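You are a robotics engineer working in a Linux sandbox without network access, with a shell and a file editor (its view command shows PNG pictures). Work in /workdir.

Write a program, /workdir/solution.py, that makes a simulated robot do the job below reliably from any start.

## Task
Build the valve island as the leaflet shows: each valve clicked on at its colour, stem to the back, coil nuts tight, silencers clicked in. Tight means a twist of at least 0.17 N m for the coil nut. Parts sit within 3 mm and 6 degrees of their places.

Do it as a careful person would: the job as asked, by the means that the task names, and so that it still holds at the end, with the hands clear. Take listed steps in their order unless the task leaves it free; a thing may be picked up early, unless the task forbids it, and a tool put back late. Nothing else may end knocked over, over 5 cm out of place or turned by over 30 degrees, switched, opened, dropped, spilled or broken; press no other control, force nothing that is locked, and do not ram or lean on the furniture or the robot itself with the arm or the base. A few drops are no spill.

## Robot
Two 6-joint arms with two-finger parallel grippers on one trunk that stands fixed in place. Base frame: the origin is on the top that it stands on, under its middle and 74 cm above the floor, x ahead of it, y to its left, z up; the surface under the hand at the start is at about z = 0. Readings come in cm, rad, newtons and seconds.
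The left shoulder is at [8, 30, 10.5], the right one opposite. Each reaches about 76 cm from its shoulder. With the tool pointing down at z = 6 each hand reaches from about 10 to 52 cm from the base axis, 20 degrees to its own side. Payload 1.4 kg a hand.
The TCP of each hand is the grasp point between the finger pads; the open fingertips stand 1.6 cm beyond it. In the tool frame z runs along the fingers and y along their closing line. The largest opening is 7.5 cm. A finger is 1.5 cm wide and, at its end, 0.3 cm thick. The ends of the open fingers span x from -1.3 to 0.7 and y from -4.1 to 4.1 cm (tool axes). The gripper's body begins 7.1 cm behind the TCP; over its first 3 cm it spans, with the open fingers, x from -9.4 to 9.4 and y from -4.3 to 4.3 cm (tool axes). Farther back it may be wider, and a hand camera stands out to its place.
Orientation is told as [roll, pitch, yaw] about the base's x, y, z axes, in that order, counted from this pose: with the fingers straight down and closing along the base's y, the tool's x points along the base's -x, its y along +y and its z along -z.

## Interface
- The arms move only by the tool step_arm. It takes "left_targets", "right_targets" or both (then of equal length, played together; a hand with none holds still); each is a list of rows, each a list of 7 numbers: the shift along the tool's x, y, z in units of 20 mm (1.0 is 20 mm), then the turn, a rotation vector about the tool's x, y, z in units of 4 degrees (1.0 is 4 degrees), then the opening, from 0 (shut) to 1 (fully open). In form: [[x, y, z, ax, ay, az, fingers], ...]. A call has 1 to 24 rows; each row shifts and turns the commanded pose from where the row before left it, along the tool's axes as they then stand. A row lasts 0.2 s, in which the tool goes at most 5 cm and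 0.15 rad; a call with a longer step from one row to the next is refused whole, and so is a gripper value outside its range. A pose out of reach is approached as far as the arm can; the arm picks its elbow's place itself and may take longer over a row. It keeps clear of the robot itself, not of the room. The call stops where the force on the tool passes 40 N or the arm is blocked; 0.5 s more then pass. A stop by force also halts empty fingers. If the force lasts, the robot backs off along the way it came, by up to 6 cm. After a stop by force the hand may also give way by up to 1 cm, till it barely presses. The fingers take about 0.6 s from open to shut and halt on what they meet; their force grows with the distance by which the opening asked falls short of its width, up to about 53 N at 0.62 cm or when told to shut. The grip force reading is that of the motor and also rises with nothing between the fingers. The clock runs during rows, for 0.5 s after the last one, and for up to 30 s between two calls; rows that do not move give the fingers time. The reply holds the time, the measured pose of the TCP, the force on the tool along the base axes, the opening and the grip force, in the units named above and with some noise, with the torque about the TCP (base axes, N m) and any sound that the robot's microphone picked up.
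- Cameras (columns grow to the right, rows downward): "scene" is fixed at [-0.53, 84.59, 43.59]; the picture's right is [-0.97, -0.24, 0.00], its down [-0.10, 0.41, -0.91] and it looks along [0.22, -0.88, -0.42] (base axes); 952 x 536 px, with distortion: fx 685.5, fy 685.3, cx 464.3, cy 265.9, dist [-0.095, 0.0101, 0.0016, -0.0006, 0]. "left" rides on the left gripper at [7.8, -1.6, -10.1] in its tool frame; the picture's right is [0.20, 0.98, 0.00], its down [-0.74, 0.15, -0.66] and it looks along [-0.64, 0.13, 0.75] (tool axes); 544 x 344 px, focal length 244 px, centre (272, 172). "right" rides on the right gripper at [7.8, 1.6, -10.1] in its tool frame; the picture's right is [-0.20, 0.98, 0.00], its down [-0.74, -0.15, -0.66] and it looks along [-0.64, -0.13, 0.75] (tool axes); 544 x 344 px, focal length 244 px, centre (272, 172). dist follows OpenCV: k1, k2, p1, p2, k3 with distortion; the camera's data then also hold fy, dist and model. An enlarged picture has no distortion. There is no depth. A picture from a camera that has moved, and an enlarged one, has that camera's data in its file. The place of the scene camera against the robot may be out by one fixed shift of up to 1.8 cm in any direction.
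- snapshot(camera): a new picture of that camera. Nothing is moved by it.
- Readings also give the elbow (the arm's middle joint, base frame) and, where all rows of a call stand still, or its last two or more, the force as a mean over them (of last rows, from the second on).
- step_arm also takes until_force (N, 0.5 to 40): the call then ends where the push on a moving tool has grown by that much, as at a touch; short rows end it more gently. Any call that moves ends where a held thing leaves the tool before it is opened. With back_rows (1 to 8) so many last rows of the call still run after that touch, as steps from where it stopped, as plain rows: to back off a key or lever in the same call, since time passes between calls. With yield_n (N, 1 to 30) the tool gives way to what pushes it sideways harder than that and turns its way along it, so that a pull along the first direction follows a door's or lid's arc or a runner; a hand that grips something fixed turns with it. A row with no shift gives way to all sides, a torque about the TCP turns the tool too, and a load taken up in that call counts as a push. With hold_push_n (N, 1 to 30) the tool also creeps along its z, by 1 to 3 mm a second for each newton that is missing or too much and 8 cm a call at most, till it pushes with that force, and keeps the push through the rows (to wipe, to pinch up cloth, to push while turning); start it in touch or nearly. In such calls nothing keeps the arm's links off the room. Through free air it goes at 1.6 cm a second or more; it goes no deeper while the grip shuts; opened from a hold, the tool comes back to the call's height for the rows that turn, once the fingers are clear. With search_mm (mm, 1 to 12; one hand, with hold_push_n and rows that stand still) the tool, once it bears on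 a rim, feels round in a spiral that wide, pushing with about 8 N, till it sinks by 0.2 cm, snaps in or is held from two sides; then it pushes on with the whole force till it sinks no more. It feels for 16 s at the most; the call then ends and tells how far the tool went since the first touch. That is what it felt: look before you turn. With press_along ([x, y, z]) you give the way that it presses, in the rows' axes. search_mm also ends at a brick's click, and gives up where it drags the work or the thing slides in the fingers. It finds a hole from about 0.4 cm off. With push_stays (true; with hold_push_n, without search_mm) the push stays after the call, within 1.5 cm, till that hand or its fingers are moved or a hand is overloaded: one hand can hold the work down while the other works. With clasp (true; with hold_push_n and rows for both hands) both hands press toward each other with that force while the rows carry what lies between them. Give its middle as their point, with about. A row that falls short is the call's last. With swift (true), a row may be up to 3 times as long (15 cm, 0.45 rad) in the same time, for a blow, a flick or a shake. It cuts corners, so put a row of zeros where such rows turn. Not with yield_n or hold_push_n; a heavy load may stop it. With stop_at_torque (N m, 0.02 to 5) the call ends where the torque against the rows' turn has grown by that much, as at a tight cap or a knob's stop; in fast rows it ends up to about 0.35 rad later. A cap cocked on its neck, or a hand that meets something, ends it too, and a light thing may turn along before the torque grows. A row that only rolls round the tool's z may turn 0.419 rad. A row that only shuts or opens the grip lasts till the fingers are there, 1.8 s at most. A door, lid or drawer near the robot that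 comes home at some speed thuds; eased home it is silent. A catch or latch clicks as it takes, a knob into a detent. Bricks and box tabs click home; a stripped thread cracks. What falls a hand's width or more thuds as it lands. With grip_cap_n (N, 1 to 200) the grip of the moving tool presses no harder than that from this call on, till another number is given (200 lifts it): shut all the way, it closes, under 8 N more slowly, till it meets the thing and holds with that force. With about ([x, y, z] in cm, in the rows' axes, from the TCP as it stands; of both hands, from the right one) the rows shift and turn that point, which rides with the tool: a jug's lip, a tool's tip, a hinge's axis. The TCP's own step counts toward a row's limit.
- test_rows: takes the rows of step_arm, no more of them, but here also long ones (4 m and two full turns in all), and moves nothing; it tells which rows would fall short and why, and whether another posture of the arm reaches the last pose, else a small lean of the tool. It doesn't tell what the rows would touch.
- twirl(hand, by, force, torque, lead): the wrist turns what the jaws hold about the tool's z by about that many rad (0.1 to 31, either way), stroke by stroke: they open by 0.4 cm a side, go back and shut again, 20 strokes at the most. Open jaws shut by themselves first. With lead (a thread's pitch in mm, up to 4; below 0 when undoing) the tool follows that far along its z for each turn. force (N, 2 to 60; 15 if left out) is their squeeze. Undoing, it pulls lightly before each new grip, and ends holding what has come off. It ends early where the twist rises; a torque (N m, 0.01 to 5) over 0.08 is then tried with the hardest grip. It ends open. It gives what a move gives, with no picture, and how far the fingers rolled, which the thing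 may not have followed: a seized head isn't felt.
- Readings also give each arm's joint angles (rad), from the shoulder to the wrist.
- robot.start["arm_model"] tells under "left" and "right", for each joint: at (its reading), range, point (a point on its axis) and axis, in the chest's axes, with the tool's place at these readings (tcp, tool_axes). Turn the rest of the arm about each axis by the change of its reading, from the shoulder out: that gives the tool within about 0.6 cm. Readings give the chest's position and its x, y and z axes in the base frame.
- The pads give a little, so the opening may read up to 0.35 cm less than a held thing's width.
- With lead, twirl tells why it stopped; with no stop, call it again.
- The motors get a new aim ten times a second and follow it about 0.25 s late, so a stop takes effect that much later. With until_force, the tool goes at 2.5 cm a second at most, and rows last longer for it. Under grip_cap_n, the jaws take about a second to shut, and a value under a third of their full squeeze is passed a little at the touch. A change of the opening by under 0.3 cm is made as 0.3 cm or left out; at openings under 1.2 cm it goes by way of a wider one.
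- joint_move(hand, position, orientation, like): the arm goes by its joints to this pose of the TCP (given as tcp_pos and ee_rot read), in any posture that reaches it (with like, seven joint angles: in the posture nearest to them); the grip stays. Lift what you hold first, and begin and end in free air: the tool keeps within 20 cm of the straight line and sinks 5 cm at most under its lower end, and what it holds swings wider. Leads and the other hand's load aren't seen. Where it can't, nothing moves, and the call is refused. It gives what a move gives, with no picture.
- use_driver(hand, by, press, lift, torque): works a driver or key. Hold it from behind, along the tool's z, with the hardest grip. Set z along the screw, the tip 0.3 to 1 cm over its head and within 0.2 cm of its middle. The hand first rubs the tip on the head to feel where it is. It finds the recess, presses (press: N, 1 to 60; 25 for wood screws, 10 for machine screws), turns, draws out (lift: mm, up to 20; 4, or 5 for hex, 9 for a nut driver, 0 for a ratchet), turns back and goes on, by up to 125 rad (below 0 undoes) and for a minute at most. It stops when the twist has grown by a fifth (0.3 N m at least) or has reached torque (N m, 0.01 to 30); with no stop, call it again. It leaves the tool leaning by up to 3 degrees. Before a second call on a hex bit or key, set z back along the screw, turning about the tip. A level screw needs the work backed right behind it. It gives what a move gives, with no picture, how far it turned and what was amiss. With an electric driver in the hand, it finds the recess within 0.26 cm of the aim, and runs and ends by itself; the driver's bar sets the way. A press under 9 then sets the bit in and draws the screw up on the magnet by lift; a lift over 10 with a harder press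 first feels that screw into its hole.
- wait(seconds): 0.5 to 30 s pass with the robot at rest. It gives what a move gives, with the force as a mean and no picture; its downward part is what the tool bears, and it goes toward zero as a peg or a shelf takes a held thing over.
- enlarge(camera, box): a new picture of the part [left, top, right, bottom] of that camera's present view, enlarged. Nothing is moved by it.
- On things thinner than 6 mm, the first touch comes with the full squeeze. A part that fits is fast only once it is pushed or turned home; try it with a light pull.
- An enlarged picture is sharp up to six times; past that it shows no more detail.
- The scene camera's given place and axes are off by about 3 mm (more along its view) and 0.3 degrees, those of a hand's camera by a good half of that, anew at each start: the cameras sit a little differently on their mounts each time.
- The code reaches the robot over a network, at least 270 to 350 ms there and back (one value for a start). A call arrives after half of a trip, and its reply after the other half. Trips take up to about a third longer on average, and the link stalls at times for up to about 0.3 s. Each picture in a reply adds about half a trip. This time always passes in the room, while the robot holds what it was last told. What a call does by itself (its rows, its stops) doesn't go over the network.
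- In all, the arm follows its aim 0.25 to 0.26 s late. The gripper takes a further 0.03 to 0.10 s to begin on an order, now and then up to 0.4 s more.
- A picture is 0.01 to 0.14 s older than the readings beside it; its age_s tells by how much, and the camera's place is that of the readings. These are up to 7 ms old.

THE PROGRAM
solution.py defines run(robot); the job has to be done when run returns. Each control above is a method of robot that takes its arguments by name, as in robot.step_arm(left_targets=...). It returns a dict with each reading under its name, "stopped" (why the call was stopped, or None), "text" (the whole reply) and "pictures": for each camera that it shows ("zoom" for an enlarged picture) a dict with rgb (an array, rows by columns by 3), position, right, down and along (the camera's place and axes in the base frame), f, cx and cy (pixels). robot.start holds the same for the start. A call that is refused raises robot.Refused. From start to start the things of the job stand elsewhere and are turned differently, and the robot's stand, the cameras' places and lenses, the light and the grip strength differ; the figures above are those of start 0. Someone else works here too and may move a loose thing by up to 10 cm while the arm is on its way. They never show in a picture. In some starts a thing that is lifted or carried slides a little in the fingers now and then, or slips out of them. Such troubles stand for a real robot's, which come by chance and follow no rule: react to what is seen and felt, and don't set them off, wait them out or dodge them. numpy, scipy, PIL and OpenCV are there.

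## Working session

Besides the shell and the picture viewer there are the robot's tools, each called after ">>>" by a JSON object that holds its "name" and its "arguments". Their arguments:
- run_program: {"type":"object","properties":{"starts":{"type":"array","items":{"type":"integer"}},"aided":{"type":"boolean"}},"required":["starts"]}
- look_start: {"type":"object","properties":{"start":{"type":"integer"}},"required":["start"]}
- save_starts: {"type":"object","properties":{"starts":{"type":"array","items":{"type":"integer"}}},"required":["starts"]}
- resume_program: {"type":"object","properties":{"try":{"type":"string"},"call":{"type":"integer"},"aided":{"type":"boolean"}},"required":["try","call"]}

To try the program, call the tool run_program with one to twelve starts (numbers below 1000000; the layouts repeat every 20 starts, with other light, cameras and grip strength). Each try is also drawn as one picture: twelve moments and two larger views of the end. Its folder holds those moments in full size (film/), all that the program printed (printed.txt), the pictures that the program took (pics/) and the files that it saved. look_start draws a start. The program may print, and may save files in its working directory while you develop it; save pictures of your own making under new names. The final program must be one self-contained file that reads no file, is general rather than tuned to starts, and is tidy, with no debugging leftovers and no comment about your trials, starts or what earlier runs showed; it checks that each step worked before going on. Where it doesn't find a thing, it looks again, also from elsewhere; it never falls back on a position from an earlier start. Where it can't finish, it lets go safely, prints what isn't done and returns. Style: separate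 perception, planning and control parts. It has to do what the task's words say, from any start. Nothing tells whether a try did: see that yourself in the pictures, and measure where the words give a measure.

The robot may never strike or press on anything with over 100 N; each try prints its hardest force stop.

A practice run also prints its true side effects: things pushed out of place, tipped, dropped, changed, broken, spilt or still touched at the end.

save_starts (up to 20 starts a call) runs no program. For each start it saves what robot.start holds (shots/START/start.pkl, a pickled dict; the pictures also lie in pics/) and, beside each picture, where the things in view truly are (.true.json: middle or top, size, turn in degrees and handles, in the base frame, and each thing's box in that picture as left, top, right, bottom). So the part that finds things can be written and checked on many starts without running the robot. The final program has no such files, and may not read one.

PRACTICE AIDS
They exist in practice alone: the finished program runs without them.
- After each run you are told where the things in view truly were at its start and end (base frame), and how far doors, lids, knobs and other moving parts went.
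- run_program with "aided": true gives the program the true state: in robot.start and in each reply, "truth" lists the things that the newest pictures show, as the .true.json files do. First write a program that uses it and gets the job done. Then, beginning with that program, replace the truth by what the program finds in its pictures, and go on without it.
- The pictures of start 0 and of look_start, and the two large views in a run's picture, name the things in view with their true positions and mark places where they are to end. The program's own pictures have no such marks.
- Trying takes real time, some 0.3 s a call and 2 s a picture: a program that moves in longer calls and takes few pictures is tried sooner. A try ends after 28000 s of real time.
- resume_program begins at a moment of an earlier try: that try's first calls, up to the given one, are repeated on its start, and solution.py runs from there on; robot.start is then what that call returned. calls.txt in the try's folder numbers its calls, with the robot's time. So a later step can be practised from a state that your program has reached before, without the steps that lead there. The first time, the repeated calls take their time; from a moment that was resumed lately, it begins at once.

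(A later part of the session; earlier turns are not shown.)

```bash
cd /workdir; cat src/g_planning.py; cat dev/e3.py
```

```text
# ======================================================================================
# Planning: room for the hand, routes, viewpoints, and grasps with the regrasps between them
# ======================================================================================

PARKED = np.array([-0.8, -0.4, 1.75, 1.35, 1.57, 0.8])
READY = np.array([0.0, -0.1, 1.7, 1.35, 1.57, 0.0])
ROUTE_CLEARANCE, JOINT_MARGIN = 1.5, 0.06
LEAST_GAP, REGRASP_COST = 0.7, 2.5


def carried(poses, points):
    """Points of a body at each of many poses."""
    return points @ poses[..., :3, :3].swapaxes(-1, -2) + poses[..., None, :3, 3]


@functools.lru_cache
def hand_balls(hand, opening):
    """Balls that cover a hand, in the tool's frame: x, y, z and radius."""
    def balls(points, radius):
        return np.c_[points, np.full(len(points), radius)]

    parts = [balls(PALM.solids[0].skin(1.6), 0.5), balls([(-4.4, 0, z) for z in (-11, -14, -17)], 3.6)]
    lens = np.array([8.7, -1.8 if hand == "left" else 1.8, -10.9])
    parts += [balls([lens], 2.0), balls(np.linspace((-1.4, 0, -12), lens, 8), 1.1)]
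    for sign, finger in FINGERS.items():
        tip, blade, root = finger.solids
        for points, radius in ((np.vstack([tip.corners, tip.skin(0.55)]), 0.0), (blade.skin(1.1), 0.25), (root.skin(1.5), 0.4)):
            parts.append(balls(points + Y * sign * opening / 2, radius))
    return np.vstack(parts)


class Room:
    """How much room a hand has among the things of the scene and the robot's own body."""

    def __init__(self, scene, hand, postures, without=None):
        self.scene, self.hand, self.calibration = scene, hand, scene.calibration
        self.chain = self.calibration.chains[hand]
        self.bodies = [(shape, inverse(pose)) for shape, pose in scene.bodies(without) + [(TRUNK, np.eye(4))]]
        other = HANDS[1 - HANDS.index(hand)]
        chain, q = self.calibration.chains[other], postures[other]
        line = np.vstack([chain.base, chain.joints(q), moved(chain.forward(q), [(-4, 0, -7), (0, 0, -2), (7, 0, -11)])])
        self.robot = np.vstack([np.linspace(a, b, 5) for a, b in zip(line, line[1:])] + [self.chain.base + Z * 4])

    def at_points(self, points, radii=0.0):
        """Distances of points, or of balls, from everything but the table; they count up to 3 cm."""
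        room = np.full(len(points), 3.0) + radii
        if self.scene.manifold_shape is not None:
            room = np.minimum(room, self.scene.clutter.distance(points) - 0.2)
        for shape, into in self.bodies:
            local = moved(into, points)
            close = np.maximum(shape.low - local, local - shape.high).max(1) < room
            if close.any():
                room[close] = np.minimum(room[close], shape.distance(local[close]))
        return room - radii

    def around(self, q, opening, load=None):
        """For each posture, the hand's distance from things and its height above the table."""
        balls = hand_balls(self.hand, round(opening, 1))
        if load is not None:
            balls = np.vstack([balls, np.c_[load, np.full(len(load), 0.1)]])
        points = carried(self.calibration.tool(self.hand, q), balls[:, :3])
        things = self.at_points(points.reshape(-1, 3), np.tile(balls[:, 3], len(q))).reshape(len(q), -1).min(1)
        joints = self.chain.joints(q)
        motor = joints[:, 3] + self.chain.wrist_axes(q)[:, :, 0] * 5
        wrist = np.stack([joints[:, 2], joints[:, 3], motor], axis=1)
        things = np.minimum(things, self.scene.clutter.distance(wrist.reshape(-1, 3)).reshape(-1, 3).min(1) - 4)
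        upper_arm = np.linspace(joints[:, 0], joints[:, 1], 6, axis=1)
        robot = np.concatenate([upper_arm, np.broadcast_to(self.robot, (len(q), *self.robot.shape))], axis=1)
        outer = np.concatenate([points[:, ::6], wrist], axis=1)
        gaps = np.linalg.norm(outer[:, :, None] - robot[:, None], axis=3).min(2) - 6.5
        gaps[:, -3:] -= 2.5
        return np.minimum(things, gaps.min(1)), (points[..., 2] - balls[:, 3]).min(1)

    def clearance(self, q, opening, load=None):
        return np.minimum(*self.around(np.atleast_2d(q), opening, load))

    def _raised(self, q, up, back):
        T = self.chain.forward(q)
        q = self.chain.backward(shifted(T, up * Z - back * unit((T[:3, 3] - self.chain.base) * (1, 1, 0))))
        return np.clip(q, self.chain.limits[:, 0] + 0.04, self.chain.limits[:, 1] - 0.04)

    def _spare(self, path, opening, load):
        """The least room that is to spare on a path; near its ends less is asked for."""
        q = np.vstack([np.linspace(a, b, 2 + int(np.abs(b - a).max() / 0.04)) for a, b in zip(path, path[1:])])
        room = self.clearance(q, opening, load)
        along = np.r_[0, np.cumsum(np.linalg.norm(np.diff(self.chain.forward(q)[:, :3, 3], axis=0), axis=1))]
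        asked = np.minimum(room[0] + 0.2 * along, room[-1] + 0.2 * (along[-1] - along)) - 0.25
        return (room - np.minimum(asked, ROUTE_CLEARANCE)).min()

    def route(self, start, end, opening, load=None):
        """Postures that lead clear of everything from one posture to another, or None."""
        lifts = [(0, 0), (3, 0), (6, 0), (9, 0), (13, 0), (3, 5), (8, 5), (13, 8), (18, 12)]
        firsts, lasts = ([self._raised(q, *lift) for lift in lifts] for q in (start, end))
        paths = [np.array([start, a, b, end]) for a in firsts for b in lasts]
        paths.sort(key=lambda path: np.linalg.norm(np.diff(path[:, :4], axis=0), axis=1).sum())
        paths += [np.array([start, a, READY, b, end]) for a in firsts[2::2] for b in lasts[2::2]]
        best = (-0.8, None)
        for path in paths:
            spare = self._spare(path, opening, load)
            if spare >= 0:
                return path[1:]
            best = max(best, (spare, path[1:]), key=lambda pair: pair[0])
        return best[1]

    def viewpoint(self, q_now, points, distance, random, normals=None, opening=0.4):
        """A posture from which the camera sees points well, from the side of their normals. Returns its worth too."""
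        count, mount = 3000, self.calibration.mount(self.hand)
        yaw, pitch, roll = random.uniform((-math.pi, -0.6, -0.4), (math.pi, 0.6, 0.4), (count, 3)).T
        tools = np.tile(np.eye(4), (count, 1, 1))
        tools[:, :3, :3] = about(2, yaw) @ about(1, pitch) @ about(0, roll) @ TOOL_DOWN
        sights = np.c_[random.uniform((-0.4, -0.5), (0.4, -0.25), (count, 2)), np.ones(count)]
        sights *= distance * random.uniform(0.85, 1.3, (count, 1)) / np.linalg.norm(sights, axis=1, keepdims=True)
        tools[:, :3, 3] = points.mean(0) - (tools[:, :3, :3] @ moved(mount, sights)[..., None])[..., 0]
        q = self.calibration.posture(self.hand, tools)
        reached = (self.chain.margin(q) > JOINT_MARGIN) & (tools[:, 2, 3] > 5)
        q, tools = q[reached], tools[reached]
        offsets = points - (tools @ mount)[:, None, :3, 3]
        local, ranges = offsets @ (tools @ mount)[:, :3, :3], np.linalg.norm(offsets, axis=2)
        rays = offsets / ranges[..., None]
        worth = (np.abs(local[..., :2]) < local[..., 2:] * (1.05, 0.66)).all(2) * distance / ranges
        if normals is None:
            worth = worth * ramp(-rays[..., 2], 0.3, 0.8) * (1 - 0.3 * ramp(-rays[..., 2], 0.9, 0.97))
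        else:
            worth = worth * ramp(-(rays * normals).sum(2), 0.2, 0.5)
        effort = 0.04 * np.abs(q - q_now).sum(1)
        best = (0.0, None)
        for i in np.argsort(effort - worth.mean(1))[:80]:
            if worth[i].mean() - effort[i] > best[0] and self.clearance(q[i], opening)[0] > 2:
                bodies = hand_bodies(tools[i], opening) + self.scene.bodies()
                seen = cast(bodies, (tools[i] @ mount)[:3, 3], rays[i])[0] > ranges[i] - 0.3
                best = max(best, ((worth[i] * seen).mean() - effort[i], q[i]), key=lambda pair: pair[0])
        return best


@functools.lru_cache
def grasps_of(kind):
    """All grasps of a kind of part: the tool's pose in the part's frame, the width gripped, and a cost."""
    poses, widths, costs = [], [], []
    for point, axis, width, depths, aside in kind.pinches:
        balls = hand_balls("left", round(width + LEAST_GAP, 1))
        endwise = axis[2] != 0
        closings = (axis,) if kind.round and not endwise else (axis, -axis)
        steps = range(1 if kind.round and endwise else 48)
        for closing, step, depth, side in itertools.product(closings, steps, depths, sorted({-aside, 0, aside})):
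            z = rotation(axis * step * 7.5 * DEG) @ (X if endwise else -Z)
            x = np.cross(closing, z)
            T = frame(point + (depth - FINGER_TIP) * z + side * x, np.c_[x, closing, z])
            if (kind.shape.distance(moved(T, balls[:, :3])) - balls[:, 3]).min() > 0.2:
                poses.append(T)
                widths.append(width)
                costs.append(0.5 * (1 - depth / max(depths)) + 0.3 * (width > 4) + 0.6 * (side != 0))
    return np.array(poses), np.array(widths), np.array(costs)


class Place:
    """Somewhere that a part may be, and how far the hand must be able to rise there; a seat has its y on the manifold."""

    def __init__(self, pose, rise, y=None):
        self.pose, self.rise, self.y, self.final = pose, rise, y, y is not None


def rise_over(kind, pose):
    """How far the hand must rise for its fingertips to clear a part."""
    return np.ptp(moved(pose, kind.shape.corners)[:, 2]) + 1.5


class Move:
    """One carry: which hand takes which part with what tool pose and width, and where the part goes."""

    def __init__(self, part, hand, tool, width, place, put, cost):
        self.part, self.hand, self.tool, self.width = part, hand, tool, width
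        self.place, self.put, self.cost = place, put, cost


class Carrying:
    """Plans how one part gets to one of its goals, if need be by way of free spots on the table.

    A node is one hand in one grasp with the part at one place. Nodes are costed roughly in bulk, and checked
    for room only when the cheapest chain of carries uses them.
    """

    def __init__(self, scene, part, goals, spots=(), grasps=None, hands=HANDS):
        self.scene, self.part, self.hands = scene, part, hands
        self.grasps, self.widths, self.grasp_costs = grasps or grasps_of(part.kind)
        self.rooms = {hand: Room(scene, hand, dict.fromkeys(HANDS, PARKED), part) for hand in hands}
        self.places, self.nodes = [], []
        self._add([Place(part.pose, rise_over(part.kind, part.pose))])
        self._add(goals)
        for rest, period in part.kind.rests[part.kind is SILENCER:part.kind.usual] if len(spots) else ():
            yaws = np.arange(0, FULL, 20 * DEG) if period else [0.0]
            rise = rise_over(part.kind, rest)
            self._add([Place(frame(spot, about(2, yaw)) @ rest, rise) for spot in spots for yaw in yaws])
        self.place, self.hand, self.grasp, self.tool, self.cost = (np.concatenate(a) for a in zip(*self.nodes))
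        self.key = self.hand * len(self.grasps) + self.grasp
        self.final = np.array([place.final for place in self.places])[self.place]
        self.checked = np.zeros(len(self.cost), bool)

    def _add(self, places):
        """Adds the nodes of places that differ only by a shift and a yaw."""
        first, final, kind = len(self.places), places[0].final, self.part.kind
        self.places += places
        local = (kind.alike[:, None] @ self.grasps).reshape(-1, 4, 4)
        grasp = np.tile(np.arange(len(self.grasps)), len(kind.alike))
        tools = places[0].pose @ local
        balls = hand_balls("left", 3.0)
        lowest = (tools[:, 2, :3] @ balls[:, :3].T + tools[:, 2, 3:] - balls[:, 3]).min(1)
        tilt = np.arccos(np.clip(-tools[:, 2, 2], -1, 1))
        keep = (lowest > 0.04) & (np.abs(tools[:, 2, 1]) < 0.2) & (tilt < (kind.seat.tilt if final else 1.05))
        cost = (self.grasp_costs[grasp] + (1.5 if final else 0.6) * tilt + 2 * np.abs(tools[:, 2, 1]))[keep]
        tools = np.array([place.pose for place in places])[:, None] @ local[keep]
        if final:
            cost = cost + 0.3 * (1 + tools[..., 0, 0]) + 2 * np.maximum(0, -tools[..., 2, 0] - 0.35)
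        for number, hand in enumerate(HANDS):
            if hand in self.hands:
                chain, above = self.scene.calibration.chains[hand], frame(Z * places[0].rise) @ tools
                margin = np.minimum(*(chain.margin(self.scene.calibration.posture(hand, T)) for T in (tools, above)))
                place, index = np.nonzero(margin > JOINT_MARGIN)
                self.nodes.append((first + place, np.full(len(place), number), grasp[keep][index], tools[place, index],
                                   (cost + 3 * np.maximum(0, 0.25 - margin))[place, index]))

    def _check(self, node):
        hand, place = HANDS[self.hand[node]], self.places[self.place[node]]
        room, q = self.rooms[hand], self.scene.calibration.posture(hand, self.tool[node])
        things, table = (a[0] for a in room.around(q[None], self.widths[self.grasp[node]] + LEAST_GAP))
        if self.place[node] and not place.final:
            things = min(things, room.at_points(moved(place.pose, self.part.kind.shape.skin)).min() - 1)
        self.checked[node] = True
        self.cost[node] += np.inf if things < 0.1 else 2.5 * max(0, 0.7 - things) + 4 * max(0, 0.25 - table)

    def _cheapest(self, held):
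        """The nodes of the cheapest chain: take, put, take, put and so on; a held part is not taken first."""
        start, between_ = self.place == 0, (self.place > 0) & ~self.final
        putting = np.where(self.final, self.cost, np.inf)
        for _ in range(4):
            onward = np.full(2 * len(self.grasps), np.inf)
            np.minimum.at(onward, self.key, putting)
            taking = self.cost + onward[self.key]
            leaving = np.full(len(self.places), np.inf)
            np.minimum.at(leaving, self.place, taking)
            putting = np.where(between_, self.cost + REGRASP_COST + leaving[self.place], putting)
        choice, chain = np.where(start, taking, np.inf) if held is None else np.where(held, putting, np.inf), []
        if not np.isfinite(choice.min(initial=np.inf)):
            return np.inf, []
        total = choice.min()
        while not (chain and self.final[chain[-1]]):
            chain.append(node := int(choice.argmin()))
            if (len(chain) + (held is not None)) % 2:
                choice = np.where(self.key == self.key[node], putting, np.inf)
            else:
                choice = np.where(self.place == self.place[node], taking, np.inf)
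        return total, chain

    def solve(self, held=None):
        for _ in range(600):
            total, chain = self._cheapest(held)
            if self.checked[chain].all():
                return total, chain
            for node in chain:
                if not self.checked[node]:
                    self._check(node)
        return np.inf, []

    def first_move(self):
        for node in np.flatnonzero(self.place == 0):
            self._check(node)
        total, chain = self.solve()
        if not chain:
            return None
        take, put = chain[:2]
        return Move(self.part, HANDS[self.hand[take]], self.tool[take], self.widths[self.grasp[take]],
                    self.places[self.place[put]], self.tool[put], total)


def free_spots(scene, part, random, count=14):
    """Spots of bare table, well spread, where a part can be set down and taken again."""
    x, y = np.meshgrid(np.arange(11.0, 44, 1.5), scene.manifold[1, 3] + np.arange(-27.0, 27, 1.5))
    spots = np.c_[x.ravel(), y.ravel(), np.zeros(x.size)]
    room = Room(scene, HANDS[0], dict.fromkeys(HANDS, PARKED), part)
    ring = np.vstack([about(2, np.arange(8) * math.pi / 4) @ X * radius for radius in (1.5, 4)]) + Z * 0.5
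    spots = spots[room.at_points((spots[:, None] + ring).reshape(-1, 3)).reshape(len(spots), -1).min(1) > 1.5]
    chosen = list(spots[random.permutation(len(spots))[:1]])
    while 0 < len(chosen) < min(count, len(spots)):
        chosen.append(spots[np.linalg.norm(spots[:, None] - chosen, axis=2).min(1).argmax()])
    return chosen


def plan_move(scene, parts, goals, random):
    """The first carry of the cheapest way to bring one of the parts to one of the goals, or None."""
    def cheapest(moves):
        return min(filter(None, moves), key=lambda move: move.cost, default=None)

    direct = cheapest(Carrying(scene, part, goals).first_move() for part in parts)
    if direct and direct.cost < REGRASP_COST + 2:
        return direct
    return cheapest(Carrying(scene, part, goals, free_spots(scene, part, random)).first_move() for part in parts)


def seat_pose(scene, kind, y, above=0.0):
    return scene.manifold @ kind.seated(y, above)


def seat_of(scene, kind, y):
    """Where a part is let go at a station or port; the place's rise takes it just clear of what it goes over."""
    return Place(seat_pose(scene, kind, y, kind.seat.drop), kind.seat.entry - kind.seat.drop + 1.0, y)


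def nearest_tool(kind, pose, grip, near):
    """The tool pose that has a held part at a pose: of those that are alike, the nearest to another."""
    if kind.round:
        R = (inverse(pose) @ near @ grip)[:3, :3]
        return pose @ turned(Z * math.atan2(R[1, 0] - R[0, 1], R[0, 0] + R[1, 1])) @ inverse(grip)
    return min(pose @ kind.alike @ inverse(grip), key=lambda tool: separation(tool, near)[1])


def manifold_views(scene, hand):
    """Postures high over the manifold, much like those in which the hand will work on it."""
    chain, side = scene.calibration.chains[hand], 1 if hand == "left" else -1
    tools = [scene.manifold @ frame((x, side * y, 15), about(2, side * yaw) @ TOOL_DOWN)
             for x, y, yaw in ((-2, 9, 0.5), (-2, 0, 0), (-3, -6, -0.5))]
    return [q for q in chain.backward(np.array(tools)) if chain.margin(q) > 0.02]
def tomount(w,kind,ys):
    sc=w.scene
    while True:
        m=plan_move(sc,sc.loose(kind),[seat_of(sc,kind,y) for y in ys],w.random)
        w.take(m);arm=w.arms[m.hand]
        if m.place.final: break
        w.set_down(m)
    tool=nearest_tool(kind,m.place.pose,m.part.grip,m.put)
    w.travel(arm,arm.posture(shifted(tool,m.place.rise*Z)))
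    return arm,m
def done(w,arm,y,rise=4):
    part=w.held;sc=w.scene;seat=seat_pose(sc,part.kind,y)
    arm.relax();w.release(arm,seat,rise);part.seat=y
    shot=w.shoot(arm,moved(seat,CROSS*(4,7,4)));sc.sight_manifold(shot);seat=seat_pose(sc,part.kind,y)
    fit=fit_part(shot,part.kind.shape,seat,spread((.05,.05,.4),2*DEG),sc.surroundings(shot,part));show(shot,fit,part.kind.name)
    log('mounted',part.kind.name,'q %.2f'%fit.quality,to_step(inverse(seat)@fit.pose)*(1,1,1,57,57,57),truth_of(part))
def run(robot):
    w=resumed(robot,'');sc=w.scene;arm=w.arms['left']
    w.enter(arm,0);done(w,arm,0)
    ys=[5.8,-5.8]
    while ys:
        arm,m=tomount(w,GASKET,ys);y=m.place.y;ys.remove(y);w.enter(arm,y);done(w,arm,y)
    save_state(w,'gaskets')
    for colour in ('yellow','blue','red'):
        y=STATIONS[sc.colours.index(colour)]
        arm,m=tomount(w,VALVES[colour],[y]);w.enter(arm,y)
        for F in (8,12,16,20,25,30):
            arm.clicked=False;w._push(arm,y,0,F);log('push',F,err(w,arm,seat_pose(sc,m.part.kind,y)),arm.reply[arm.hand+'_ft_force'],arm.clicked)
            if arm.clicked: break
        done(w,arm,y,7)
        save_state(w,colour)
```

```bash
cd /workdir; cat src/c_vision.py src/d_detect.py
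```

```text
# ======================================================================================
# Perception: pictures, colours, and fitting a model to a picture
# ======================================================================================

MAT_TINT = np.exp([-0.30, 0.0, -0.12])


def ramp(value, zero, one):
    return np.clip((value - zero) / (one - zero), 0, 1)


class Colours:
    """How well colours, scaled so that the mat has brightness 1, agree with each material."""

    HUES = {"red": (1, 12), "orange": (35, 5), "brass": (50, 13), "yellow": (47, 8),
            "blue": (214, 16), "mat": (153, 18)}

    def __init__(self, rgb):
        hsv = cv2.cvtColor(np.ascontiguousarray(rgb, np.float32), cv2.COLOR_RGB2HSV)
        self.hue, self.value = hsv[..., 0], hsv[..., 2]
        self.chroma = hsv[..., 1] * self.value / (self.value + 0.06)

    def like(self, material):
        if material in self.HUES:
            hue, width = self.HUES[material]
            off = np.abs((self.hue - hue + 180) % 360 - 180)
            vivid = ramp(self.chroma, 0.08, 0.18) if material == "mat" else ramp(self.chroma, 0.1, 0.4)
            return ramp(off, 2 * width, width) * vivid
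        if material == "polished brass":
            return np.maximum(self.like("brass"), ramp(self.value, 1.3, 1.6) * ramp(self.chroma, 0.4, 0.3))
        if material == "hole":
            return ramp(self.value, 1.2, 0.7)
        if material in ("black", "finger"):
            return ramp(self.value, 1.1, 0.55) * ramp(self.chroma * self.value, 0.2, 0.09)
        if material == "knurl":
            return np.maximum(ramp(np.abs(self.hue - 65), 50, 30), ramp(self.value, 0.5, 0.25))
        if material == "steel":
            return 1 - 0.6 * self.like("mat")
        if material in ("deck", "white"):
            return ramp(self.value, 0.45, 0.8) * ramp(self.chroma, 0.22, 0.12)
        return np.ones_like(self.value)


class View:
    """A picture with its lens; the camera's pose is kept apart from it."""

    def __init__(self, picture, balance=None):
        self.f, self.centre = picture["f"], np.array([picture["cx"], picture["cy"]])
        rgb = picture["rgb"].astype(np.float32)
        overexposed = (rgb[..., 0] > 248) & (rgb[..., 2] < 0.7 * rgb[..., 1])
        rgb[overexposed, 0] = np.maximum(rgb[overexposed, 0], rgb[overexposed, 1] / 0.87)
        self.size = np.array(rgb.shape[1::-1])
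        self.balance = self._mat_colour(rgb, balance)
        self.rgb = rgb / self.balance

    @staticmethod
    def _mat_colour(rgb, fallback):
        pixels = rgb[::4, ::4].reshape(-1, 3)
        log = np.log(pixels + 1)
        a, b = log[:, 0] - log[:, 1], log[:, 1] - log[:, 2]
        mat = pixels[(a < -0.18) & (a > -0.5) & (b > -0.03) & (b < 0.25) & (pixels[:, 1] > 40)]
        if len(mat) < 0.04 * len(pixels):
            return np.full(3, 115, np.float32) if fallback is None else fallback
        tint = np.median(mat / mat[:, 1:2], axis=0) / MAT_TINT
        return (tint * np.percentile(mat[:, 1], 65)).astype(np.float32)

    def project(self, points):
        return self.centre + self.f * points[..., :2] / np.maximum(points[..., 2:], 1e-3)

    def rays(self, pixels):
        rays = np.c_[(np.atleast_2d(pixels) - self.centre) / self.f, np.ones(len(np.atleast_2d(pixels)))]
        return rays / np.linalg.norm(rays, axis=1, keepdims=True)

    def inside(self, pixels, margin=0):
        return ((pixels > margin) & (pixels < self.size - margin)).all(-1)

    def sample(self, pixels, image=None):
        grid = (pixels - 0.5).astype(np.float32)
        return cv2.remap(self.rgb if image is None else image, grid[..., 0], grid[..., 1],
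                         cv2.INTER_LINEAR, borderMode=cv2.BORDER_REPLICATE)


class Edges:
    """A model's edges in one view, and how well the picture supports them at each sideways offset."""

    SIDE = 2

    def __init__(self, view, camera, shape, pose, scene, search, count):
        self.view, self.camera = view, camera
        self._choose(shape, pose, [(shape, pose)] + list(scene), count)
        if len(self.points):
            self._measure(int(np.clip(search, 3, 40)))

    def _choose(self, shape, pose, bodies, count):
        view, local = self.view, inverse(self.camera) @ pose
        eye = inverse(local)[:3, 3]
        spacing = 5 * np.linalg.norm(eye - shape.middle) / view.f
        parts = [(*s.outline(eye, spacing), s.weight) for s in shape.visible if s.weight]
        points, tangents = np.vstack([p[0] for p in parts]), np.vstack([p[1] for p in parts])
        weights = np.concatenate([np.full(len(p[0]), p[2]) for p in parts])
        seen = moved(local, points)
        pixels = view.project(seen)
        along = view.project(seen + 0.01 * tangents @ local[:3, :3].T) - pixels
        normals = along[:, ::-1] * (1, -1) / (np.linalg.norm(along, axis=1, keepdims=True) + 1e-9)
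        keep = np.flatnonzero(view.inside(pixels, 4) & (seen[:, 2] > 2))
        if len(keep) > 3 * count:
            keep = keep[np.linspace(0, len(keep) - 1, 3 * count).astype(int)]
        points, weights, seen, pixels, normals = (a[keep] for a in (points, weights, seen, pixels, normals))
        distance = np.linalg.norm(seen, axis=1)
        gap = np.maximum(1.5, 0.06 * view.f / distance)[:, None] * normals
        probes = np.vstack([pixels + k * gap for k in (-1, 1, -2.5, 2.5)])
        depth, what = cast(bodies, self.camera[:3, 3], view.rays(probes) @ self.camera[:3, :3].T)
        depth, what = depth.reshape(4, -1) - distance, what.reshape(4, -1, 3)
        own = what[..., 0] == 0
        hidden = np.where(own, depth < -0.7, depth < -0.25)
        touching = own[:2] & (np.abs(depth[:2]) < 0.7)
        good = touching.any(0) & ~hidden[:2].any(0) & ~(hidden[2:] & ~own[2:]).any(0) & (what[0] != what[1]).any(1)
        good = np.flatnonzero(good)
        sides = np.c_[materials(bodies, what[0, good]), materials(bodies, what[1, good])]
        faint = np.isin(sides, ("mirror", "mat")).all(1)
        keep, sides = good[~faint], sides[~faint]
        self.points, self.pixels, self.normals, self.sides = points[keep], pixels[keep], normals[keep], sides
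        self.weights = weights[keep] * np.where(sides[:, 0] == sides[:, 1], 0.5, 1.0)

    def _measure(self, search):
        self.search, k = search, self.SIDE
        offsets = np.arange(-search - k, search + k + 1)
        line = self.pixels[:, None] + offsets[:, None] * self.normals[:, None]
        along = self.normals[:, None, ::-1] * (1, -1)
        rgb = np.mean([self.view.sample(line + t * along) for t in (-1.5, 0, 1.5)], axis=0)
        step = rgb[:, k + 1:1 - k] - rgb[:, k - 1:-1 - k]
        grey = step.mean(2, keepdims=True)
        change = np.sqrt(grey[..., 0] ** 2 + 2 * ((step - grey) ** 2).sum(2))
        contrast = change / (rgb[:, k:-k].mean(2) + 0.4)
        colours = Colours(rgb)
        first, second = np.ones((2, *rgb.shape[:2]), np.float32)
        for material in np.unique(self.sides):
            like = colours.like(material)
            for side, store in enumerate((first, second)):
                rows = self.sides[:, side] == material
                store[rows] = like[rows]
        right_way = (0.1 + 0.9 * first[:, :-2 * k]) * (0.1 + 0.9 * second[:, 2 * k:])
        wrong_way = (0.1 + 0.9 * first[:, 2 * k:]) * (0.1 + 0.9 * second[:, :-2 * k])
        agreement = np.sqrt(right_way) * np.minimum(1, right_way / wrong_way)
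        before, here, after = change[:, :-2], change[:, 1:-1], change[:, 2:]
        peak = np.pad((here >= before) & (here > after), ((0, 0), (1, 1)))
        fraction = np.pad(0.5 * (after - before) / (2 * here - before - after + 1e-9), ((0, 0), (1, 1)))
        self.offsets = np.arange(-search, search + 1) + np.where(peak, fraction, 0)
        self.scores = peak * agreement * contrast ** 2 / (contrast ** 2 + 0.07 ** 2) * self.view.inside(line[:, k:-k], 2)

    def linearised(self, pose):
        """Each edge point's sideways offset at a pose, and its change with a small step of the pose."""
        local = inverse(self.camera) @ pose
        seen = moved(local, self.points)
        slope = np.c_[self.normals, -(self.normals * seen[:, :2]).sum(1) / seen[:, 2]] * self.view.f / seen[:, 2:]
        slope = slope @ local[:3, :3]
        return ((self.view.project(seen) - self.pixels) * self.normals).sum(1), np.c_[slope, np.cross(self.points, slope)]

    def support(self, offsets, blur):
        """Summed support of rows of offsets."""
        smooth = cv2.GaussianBlur(self.scores.astype(np.float32), (2 * int(3 * blur) + 1, 1), blur,
                                  borderType=cv2.BORDER_CONSTANT)
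        smooth = np.pad(np.minimum(smooth * blur * 2.5, 1), ((0, 0), (1, 1))) * self.weights[:, None]
        index = np.clip(np.rint(offsets).astype(np.int32) + self.search + 1, 0, 2 * self.search + 2)
        return smooth[np.arange(len(smooth)), index].sum(-1)

    def nearest(self, offsets, blur):
        """The best picture edge near each offset: the way to it and its worth."""
        miss = self.offsets - offsets[:, None]
        worth = self.scores * np.exp(-0.5 * (miss / blur) ** 2)
        rows, best = np.arange(len(worth)), worth.argmax(1)
        return miss[rows, best], worth[rows, best]


class Fit:
    """A fitted pose, the covariance of a small step from it, and the share of its edges that were found."""

    def __init__(self, pose, covariance, quality=0.0, count=0, edges=None):
        self.pose, self.covariance, self.quality, self.count, self.edges = pose, covariance, quality, count, edges
        self.share = 0.0


def best_step(edges, pose, covariance, random):
    """Searches the likely steps from a pose for the one that the picture supports best."""
    offsets, slope = edges.linearised(pose)
    information = np.linalg.inv(covariance)
    reach = np.sqrt(np.mean(np.sum(slope @ covariance * slope, axis=1)))
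    steps = random.multivariate_normal(np.zeros(6), covariance, 1200, method="cholesky")
    steps[0] = 0
    blur = max(1.0, reach / 3)
    while True:
        worth = edges.support(offsets + steps @ slope.T, blur) - 0.004 * edges.weights.sum() * np.sum(
            steps @ information * steps, axis=1)
        elite = steps[np.argsort(-worth)[:12]]
        if blur <= 1.0:
            return elite[0]
        local = np.linalg.inv(information + slope.T @ slope / (len(slope) * 0.4 * blur ** 2))
        steps = np.repeat(elite, 40, axis=0) + random.multivariate_normal(np.zeros(6), local, 480, method="cholesky")
        steps[::40] = elite
        blur = max(1.0, blur / 1.5)


def fit_model(view, camera, shape, expected, covariance, scene, start=None, count=300):
    """Fits a shape's pose to a view, given where it is expected and the other bodies in the scene."""
    random = np.random.default_rng(0)
    information = np.linalg.inv(covariance)
    pose, open_range = expected if start is None else start, covariance
    result = Fit(expected, covariance)
    for attempt in range(3):
        local = inverse(camera) @ pose
        pixel = np.linalg.norm(moved(local, shape.middle)) / view.f
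        reach = math.sqrt(open_range.diagonal()[:3].max() + open_range.diagonal()[3:].max() * shape.reach ** 2) / pixel
        edges = Edges(view, camera, shape, pose, scene, 2.2 * reach + 3, count)
        if len(edges.points) < 12:
            return result
        before = pose
        if attempt < 2:
            pose = pose @ from_step(best_step(edges, pose, open_range, random))
        for blur in (2.0, 1.5, 1.2, 1.0, 1.0):
            offsets, slope = edges.linearised(pose)
            miss, worth = edges.nearest(offsets, blur)
            weight = worth * edges.weights / (0.6 ** 2 + (0.015 / pixel) ** 2) / max(1, len(miss) / 40)
            normal = information + slope.T @ (slope * weight[:, None])
            pull = slope.T @ (weight * miss) + information @ to_step(inverse(pose) @ expected)
            pose = pose @ from_step(np.linalg.solve(normal, pull))
        offsets, slope = edges.linearised(pose)
        worth = edges.nearest(offsets, max(1.2, 0.04 / pixel))[1]
        result = Fit(pose, np.linalg.inv(normal), worth @ edges.weights / edges.weights.sum(), len(worth), edges)
        change = np.abs(offsets - edges.linearised(before)[0]).mean()
        if change < 1.0:
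            break
        open_range = np.linalg.inv(information + slope.T @ slope / (len(slope) * (0.3 * change + 1) ** 2))
    return result


# ======================================================================================
# Perception: finding things in one picture
# ======================================================================================

FIELD_LOW, FIELD_HIGH = np.array([-6.0, -62.0]), np.array([66.0, 70.0])
UNTELLING = ("none", "any", "mirror")


class Shot:
    """A picture from a hand's camera, with the arm's posture and opening when it was taken."""

    def __init__(self, picture, hand, width, calibration, balance=None):
        self.hand, self.width, self.calibration = hand, width, calibration
        self.view = View(picture, balance)
        self.q = calibration.chains[hand].backward(read_camera(picture) @ inverse(calibration.mounts[hand]))
        self.colours = Colours(cv2.GaussianBlur(self.view.rgb, (0, 0), max(0.6, self.view.f / 400)))
        self.sighted = None

    @property
    def camera(self):
        """The camera's true pose: by the manifold where that was sighted, else by the calibration."""
        if self.sighted is None:
            return self.calibration.camera(self.hand, self.q)
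        return self.calibration.manifold() @ inverse(self.sighted)

    @property
    def tool(self):
        return self.camera @ inverse(self.calibration.mount(self.hand))

    def hand_bodies(self):
        return hand_bodies(self.tool, self.width)

    def pixels(self, points):
        return self.view.project(moved(inverse(self.camera), points))

    def rays(self, pixels):
        return self.view.rays(pixels) @ self.camera[:3, :3].T

    def on_level(self, pixels, height):
        rays, eye = self.rays(pixels), self.camera[:3, 3]
        return eye + rays * (height - eye[2]) / np.minimum(rays[:, 2:], -1e-3)

    def sees(self, points, bodies=()):
        """Which points lie in the picture, hidden neither by the hand nor by other bodies."""
        offsets = np.atleast_2d(points) - self.camera[:3, 3]
        distance = np.linalg.norm(offsets, axis=1)
        depth = cast(self.hand_bodies() + list(bodies), self.camera[:3, 3], offsets / distance[:, None])[0]
        return self.view.inside(self.pixels(np.atleast_2d(points)), 2) & (depth > distance - 0.2)

    def covered(self, bodies, margin=1, but=()):
        """A mask of the pixels that bodies cover, but for their faces of some materials."""
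        columns, rows = np.meshgrid(*(np.arange(2, n, 4) for n in self.view.size))
        what = cast(bodies, self.camera[:3, 3], self.rays(np.c_[columns.ravel(), rows.ravel()]))[1]
        mask = ~np.isin(materials(bodies, what), ("none", *but)).reshape(rows.shape)
        mask = cv2.dilate(mask.astype(np.uint8), np.ones((2 * margin + 1,) * 2))
        return cv2.resize(mask, tuple(self.view.size.tolist()), interpolation=cv2.INTER_NEAREST) > 0


def round_kernel(size):
    return cv2.getStructuringElement(cv2.MORPH_ELLIPSE, (size, size))


def patches(shot, colour, hidden, height=1.5, narrowest=1.5, largest=45):
    """The middles of the patches of a colour, as places at a height above the table."""
    grid = np.stack(np.meshgrid(*(np.arange(a, b, 0.2) for a, b in zip(FIELD_LOW, FIELD_HIGH)), indexing="ij"), -1)
    pixels = shot.pixels(np.dstack([grid, np.full(grid.shape[:2], height)]))
    like = shot.view.sample(pixels, (shot.colours.like(colour) * ~hidden).astype(np.float32))
    mask = ((like > 0.4) & shot.view.inside(pixels)).astype(np.uint8)
    if narrowest:
        mask = cv2.morphologyEx(mask, cv2.MORPH_CLOSE, round_kernel(7))
        mask = cv2.morphologyEx(mask, cv2.MORPH_OPEN, round_kernel(int(narrowest / 0.2)))
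    _, _, stats, middles = cv2.connectedComponentsWithStats(mask)
    return [np.r_[FIELD_LOW + 0.2 * middle[::-1], height]
            for area, middle in zip(stats[1:, cv2.CC_STAT_AREA] * 0.04, middles[1:]) if 0.4 < area < largest]


def manifold_guesses(shot):
    """Poses and colour orders of the manifold, from pairs of coloured tabs that have the mat before them."""
    hidden, mat = shot.covered(shot.hand_bodies(), 0), shot.colours.like("mat").astype(np.float32)
    tabs = {c: [p for p in patches(shot, c, hidden, DECK - 0.2, 0, 9)
                if shot.view.sample(shot.pixels(p - np.outer((1.5, 2, 3), X))[None], mat).max() > 0.5] for c in COLOURS}
    for order in itertools.permutations(COLOURS):
        for i, j in itertools.combinations(range(3), 2):
            for first, second in itertools.product(tabs[order[i]], tabs[order[j]]):
                row = first - second
                if abs(np.linalg.norm(row) / (STATIONS[i] - STATIONS[j]) - 1) < 0.17 and row[1] > 2 * abs(row[0]):
                    R = about(2, math.atan2(-row[0], row[1]))
                    yield frame((first + second) * (0.5, 0.5, 0) + R @ (3.4, -(STATIONS[i] + STATIONS[j]) / 2, 0), R), order


class Window:
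    """A coarse grid of pixels round a place, on which the colours of a shape at rest are tried."""

    STEP, SLIDE = 0.25, 8

    def __init__(self, shot, place, reach, others):
        self.shot, self.eye = shot, shot.camera[:3, 3]
        local = moved(inverse(shot.camera), place)
        self.spacing = self.STEP * shot.view.f / local[2]
        half = int(reach * np.linalg.norm(local) / local[2] / self.STEP) + 1 + self.SLIDE
        steps = np.arange(-half, half + 1) * self.spacing
        self.middle = shot.pixels(place)
        self.grid = self.middle + np.stack(np.meshgrid(steps, steps), -1)
        rays = shot.rays(self.grid.reshape(-1, 2))
        open_view = cast(others, self.eye, rays)[0] > np.linalg.norm(local) - 0.5
        self.open = open_view.reshape(self.grid.shape[:2]) & shot.view.inside(self.grid)
        self.colours = Colours(shot.view.sample(self.grid, cv2.blur(shot.view.rgb, (max(1, int(self.spacing)),) * 2)))
        self.inner = rays.reshape(*self.grid.shape[:2], 3)[self.SLIDE:-self.SLIDE, self.SLIDE:-self.SLIDE]
        self.gains = {}

    def best_place(self, shape, pose, pivot):
        """Slides a pose to where its colours fit best. Returns the area that they gain, and the pose."""
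        what = cast([(shape, pose)], self.eye, self.inner.reshape(-1, 3))[1]
        faces = materials([(shape, pose)], what).reshape(self.inner.shape[:2])
        score = np.zeros((2 * self.SLIDE + 1,) * 2, np.float32)
        for material in set(np.unique(faces)) - set(UNTELLING):
            if material not in self.gains:
                gain = self.colours.like(material) - (0.7 if material in ("steel", "knurl") else 0.45)
                self.gains[material] = (gain * self.open).astype(np.float32)
            score += cv2.matchTemplate(self.gains[material], (faces == material).astype(np.float32), cv2.TM_CCORR)
        row, column = np.unravel_index(score.argmax(), score.shape)
        point = moved(pose, pivot)
        pixel = self.shot.pixels(point) + (np.array([column, row]) - self.SLIDE) * self.spacing
        return score.max() * self.STEP ** 2, shifted(pose, self.shot.on_level(pixel, point[2])[0] - point)


def resting_guesses(shot, kind, place, ways, others, count=3):
    """Of the ways of resting (number, level) near a place, the few poses whose colours agree best with the picture."""
    reach = np.linalg.norm(kind.shape.corners - kind.body, axis=1).max()
    window, tried = Window(shot, place, reach, others), []
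    for number, level in ways:
        rest, period = kind.rests[number]
        spot = shot.on_level(window.middle, level + moved(rest, kind.body)[2])[0]
        for yaw in np.arange(0, max(period - 0.01, 0.01), 18 * DEG):
            pose = frame((spot[0], spot[1], level), about(2, yaw)) @ rest
            tried.append((*window.best_place(kind.shape, pose, kind.body), (number, level), yaw, period + 1e-6))
    tried.sort(key=lambda t: -t[0])
    chosen = []
    for gain, pose, way, yaw, period in tried:
        if gain > max(0.5, 0.8 * tried[0][0]) and all(
                way != w or abs((yaw - y + period / 2) % period - period / 2) > 25 * DEG for _, w, y in chosen):
            chosen.append((pose, way, yaw))
    return [(pose, way[0]) for pose, way, _ in chosen[:count]]


def resting_doubt(pose, shift, yaw, height=0.05, tilt=0.4 * DEG):
    """Covariance of a small step of a thing that may slide and turn on what carries it."""
    turn = adjoint(frame(R=pose[:3, :3].T))
    return turn @ spread((shift, shift, height), (tilt, tilt, yaw)) @ turn.T


def colour_agreement(shot, shape, pose, others):
    """The share of a shape's picture that has the right colours, and the share of it that is in sight."""
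    corners = shot.pixels(moved(pose, shape.corners))
    grid = np.stack(np.meshgrid(*np.linspace(corners.min(0), corners.max(0), 28).T), -1)
    rays, eye = shot.rays(grid.reshape(-1, 2)), shot.camera[:3, 3]
    depth, what = cast([(shape, pose)], eye, rays)
    faces = materials([(shape, pose)], what)
    telling = ~np.isin(faces, UNTELLING)
    in_sight = telling & (depth < cast(others, eye, rays)[0] + 0.05) & shot.view.inside(grid).ravel()
    colours = Colours(shot.view.sample(grid))
    agreeing = sum(colours.like(m).ravel()[in_sight & (faces == m)].sum() for m in np.unique(faces[in_sight]))
    return agreeing / (in_sight.sum() + 1e-9), in_sight.sum() / (telling.sum() + 1e-9)


def fit_part(shot, shape, pose, covariance, others):
    """Fits a part by its edges. The fit's quality also counts its colours, and its share tells how much was in sight."""
    fit = fit_model(shot.view, shot.camera, shape, pose, covariance, others, count=150)
    agreement, fit.share = colour_agreement(shot, shape, fit.pose, others)
    fit.quality = math.sqrt(fit.quality) * agreement
    return fit


def label_evidence(shot, pose, others):
    """For each side of a coil, counted from its -x face: above zero where the light label shows, below where not."""
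    across, up = np.meshgrid(np.linspace(-0.9, 0.9, 13), (-1.05, -0.9, -0.25, 0, 0.25, 0.9, 1.05))
    face = np.stack([np.full(up.shape, -1.41), across, up + COIL_HEIGHT / 2], -1)
    evidence = np.zeros(4)
    for side, spin in enumerate(spins(4)):
        points = moved(pose @ spin, face)
        pixels = shot.pixels(points)
        facing = -(pose @ spin)[:3, 0] @ unit(shot.camera[:3, 3] - points[3, 6])
        if facing > 0.15 and shot.sees(points.reshape(-1, 3), others).mean() > 0.9:
            grey = shot.view.sample(pixels).mean(2)
            ratio = (np.percentile(grey[2:5], 70) + 0.03) / (np.median(grey[[0, 1, 5, 6]]) + 0.03)
            sharpness = ramp(np.linalg.norm(pixels[0, 6] - pixels[-1, 6]), 4, 16) * ramp(facing, 0.15, 0.35)
            evidence[side] = sharpness * np.clip((ratio - 1.4) / 0.3, -1, 2)
    return evidence


def lens_of(picture):
    return {"size": np.array(picture["rgb"].shape[1::-1]), "centre": (picture["cx"], picture["cy"]), "f": picture["f"]}


def zoom_box(lens, points):
    """The part of a picture, of the picture's own shape, that holds points given in the camera's frame."""
    size = lens["size"]
    pixels = np.clip(lens["centre"] + lens["f"] * points[:, :2] / np.maximum(points[:, 2:], 1), 0, size)
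    extent = np.rint(size * np.clip((np.ptp(pixels, axis=0) / size).max(), 0.25, 1))
    corner = np.rint(np.clip((pixels.min(0) + pixels.max(0) - extent) / 2, 0, size - extent))
    return np.r_[corner, corner + extent].astype(int).tolist()
```

```bash
cd /workdir; ls runs; d=$(ls -d runs/021*); ls $d; cat $d/log.txt | cut -c1-260 | head -80; tail -12 $d/calls.txt | cut -c1-250; cat $d/printed.txt | tail -20
```

```text
002_start1
003_start0
004_start0
005_start4
005_start6
006_start24
006_start4
007_start0
008_start4
009_start4
010_start0
011_start0
012_start7
013_start10
013_start13
013_start16
013_start19
013_start5
013_start8
014_start10
015_start10
016_start10
017_start10
018_start10
019_start10
020_start10
021_start10
calls.txt
f082.jpg
f083.jpg
f084.jpg
f085.jpg
f086.jpg
film
film.png
fits.pkl
log.txt
pics
printed.txt
solution.py
[0 c340 p82]   grip q 0.85 0.85 share 0.97 [-0.03 -0.01  0.04 -0.04  0.12  0.01]
[746 c344 p83]   grip q 0.88 0.88 share 0.97 [ 0.01 -0.01 -0.02 -0.07  0.1   0.  ]
[746 c344 p83]   over [ 0.07  0.08  1.28  0.05  0.4  -0.  ] TRUTH [25.2, 13.6, 11.0] yaw 124.0 tilt 2 err [ 0.17  0.2  -0.27]
[756 c349 p83]   entered [ 0.04  0.14  0.31  0.2  -0.01  0.  ] [0.4, -0.1, 6.6]
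[825 c351 p83]    STOPPED twirl the grip shut on nothing
[825 c351 p83]    TEXT fingers rolled: 13.875
[825 c351 p83]    TEXT strokes: 6
[825 c351 p83]    TEXT stopped: the grip shut on nothing
[825 c351 p83] time_s: 825.6
left_tcp_pos: [26.37, 13.9, 12.18]
left_ee_rot: [-0.04, 0.038, -2.234]
left_ft_force: [1.3, -0.1, 1.7]
left_mean force: [1.35, -0.62, 2.31]
left_torque: [-0.01, 0.03, -0.02]
left_width: 0.0
left_grasp_force: 29.9
left_joint angles: [0.855, 0.01, 0.0, 1.834, 1.342, 1.6, -1.377]
left_elbow: [7.5, 28.3, 36.91]
right_tcp_pos: [23.39, -43.43, 23.51]
right_ee_rot: [0.342, -0.311, -1.661]
right_ft_force: [0.5, 0.0, 0.6]
right_mean force: [0.41, -0.34, 0.44]
right_torque: [0.04, 0.0, 0.04]
right_width: 3.94
right_grasp_force: 0.0
right_joint angles: [-0.803, -0.41, 0.0, 1.74, 1.354, 1.571, 0.805]
right_elbow: [0.09, -23.89, 34.7]
chest position: [-0.01, 0.0, 10.5]
chest axes: [[1.0, 0.0, 0.0], [0.0, 1.0, 0.0], [0.0, 0.0, 1.0]]
fingers rolled: 13.875
strokes: 6
stopped: the grip shut on nothing
[825 c351 p83] [ 0.85  0.01  1.84  1.34  1.6  -1.38] [26.42 14.44 11.75] the grip shut on nothing
[825 c352 p84] TRUTH [25.2, 12.9, 9.9] yaw 16.0 tilt 6 err [ 0.09  0.9  -0.45]
[828 c353 p84]    STOPPED twirl the jaws are shut, and hold nothing
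[828 c353 p84]    TEXT fingers rolled: 0.0
[828 c353 p84]    TEXT strokes: 0
[828 c353 p84]    TEXT stopped: the jaws are shut, and hold nothing
[828 c353 p84] time_s: 828.6
left_tcp_pos: [26.4, 13.94, 12.17]
left_ee_rot: [-0.04, 0.038, -2.232]
left_ft_force: [1.9, -1.5, 2.2]
left_mean force: [1.23, -0.64, 2.45]
left_torque: [-0.05, 0.06, 0.02]
left_width: 0.0
left_grasp_force: 29.3
left_joint angles: [0.853, 0.01, 0.0, 1.836, 1.342, 1.6, -1.377]
left_elbow: [7.5, 28.3, 36.91]
right_tcp_pos: [23.39, -43.43, 23.51]
right_ee_rot: [0.342, -0.311, -1.661]
right_ft_force: [0.5, -1.5, 0.1]
right_mean force: [0.05, -0.43, 0.63]
right_torque: [0.06, 0.01, 0.02]
right_width: 3.94
right_grasp_force: 0.0
right_joint angles: [-0.803, -0.41, 0.0, 1.74, 1.354, 1.571, 0.805]
right_elbow: [0.09, -23.89, 34.7]
chest position: [-0.01, 0.0, 10.5]
chest axes: [[1.0, 0.0, 0.0], [0.0, 1.0, 0.0], [0.0, 0.0, 1.0]]
fingers rolled: 0.0
strokes: 0
stopped: the jaws are shut, and hold nothing
[828 c353 p84] [ 0.85  0.01  1.84  1.34  1.6  -1.38] [26.44 14.58 11.78] the jaws are shut, and hold nothing
[828 c354 p85] TRUTH [25.2, 12.9, 9.9] yaw 16.0 tilt 6 err [ 0.1   0.89 -0.45]
[831 c355 p85]    STOPPED twirl the jaws are shut, and hold nothing
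[831 c355 p85]    TEXT fingers rolled: 0.0
[831 c355 p85]    TEXT strokes: 0
[831 c355 p85]    TEXT stopped: the jaws are shut, and hold nothing
[831 c355 p85] time_s: 831.5
left_tcp_pos: [26.4, 13.95, 12.17]
left_ee_rot: [-0.04, 0.038, -2.232]
left_ft_force: [2.0, -1.0, 2.4]
left_mean force: [0.89, -0.9, 2.63]
left_torque: [-0.03, 0.07, -0.01]
left_width: 0.0
left_grasp_force: 29.7
left_joint angles: [0.853, 0.01, 0.0, 1.836, 1.342, 1.6, -1.377]
left_elbow: [7.5, 28.3, 36.91]
right_tcp_pos: [23.39, -43.43, 23.51]
right_ee_rot: [0.342, -0.311, -1.661]
345 748.2 s step_arm
346 749.9 s step_arm
347 751.5 s step_arm
348 754.1 s step_arm
349 756.0 s step_arm
350 757.8 s step_arm
351 825.6 s twirl
352 826.0 s enlarge
353 828.6 s twirl
354 828.9 s enlarge
355 831.5 s twirl
356 831.8 s enlarge
```

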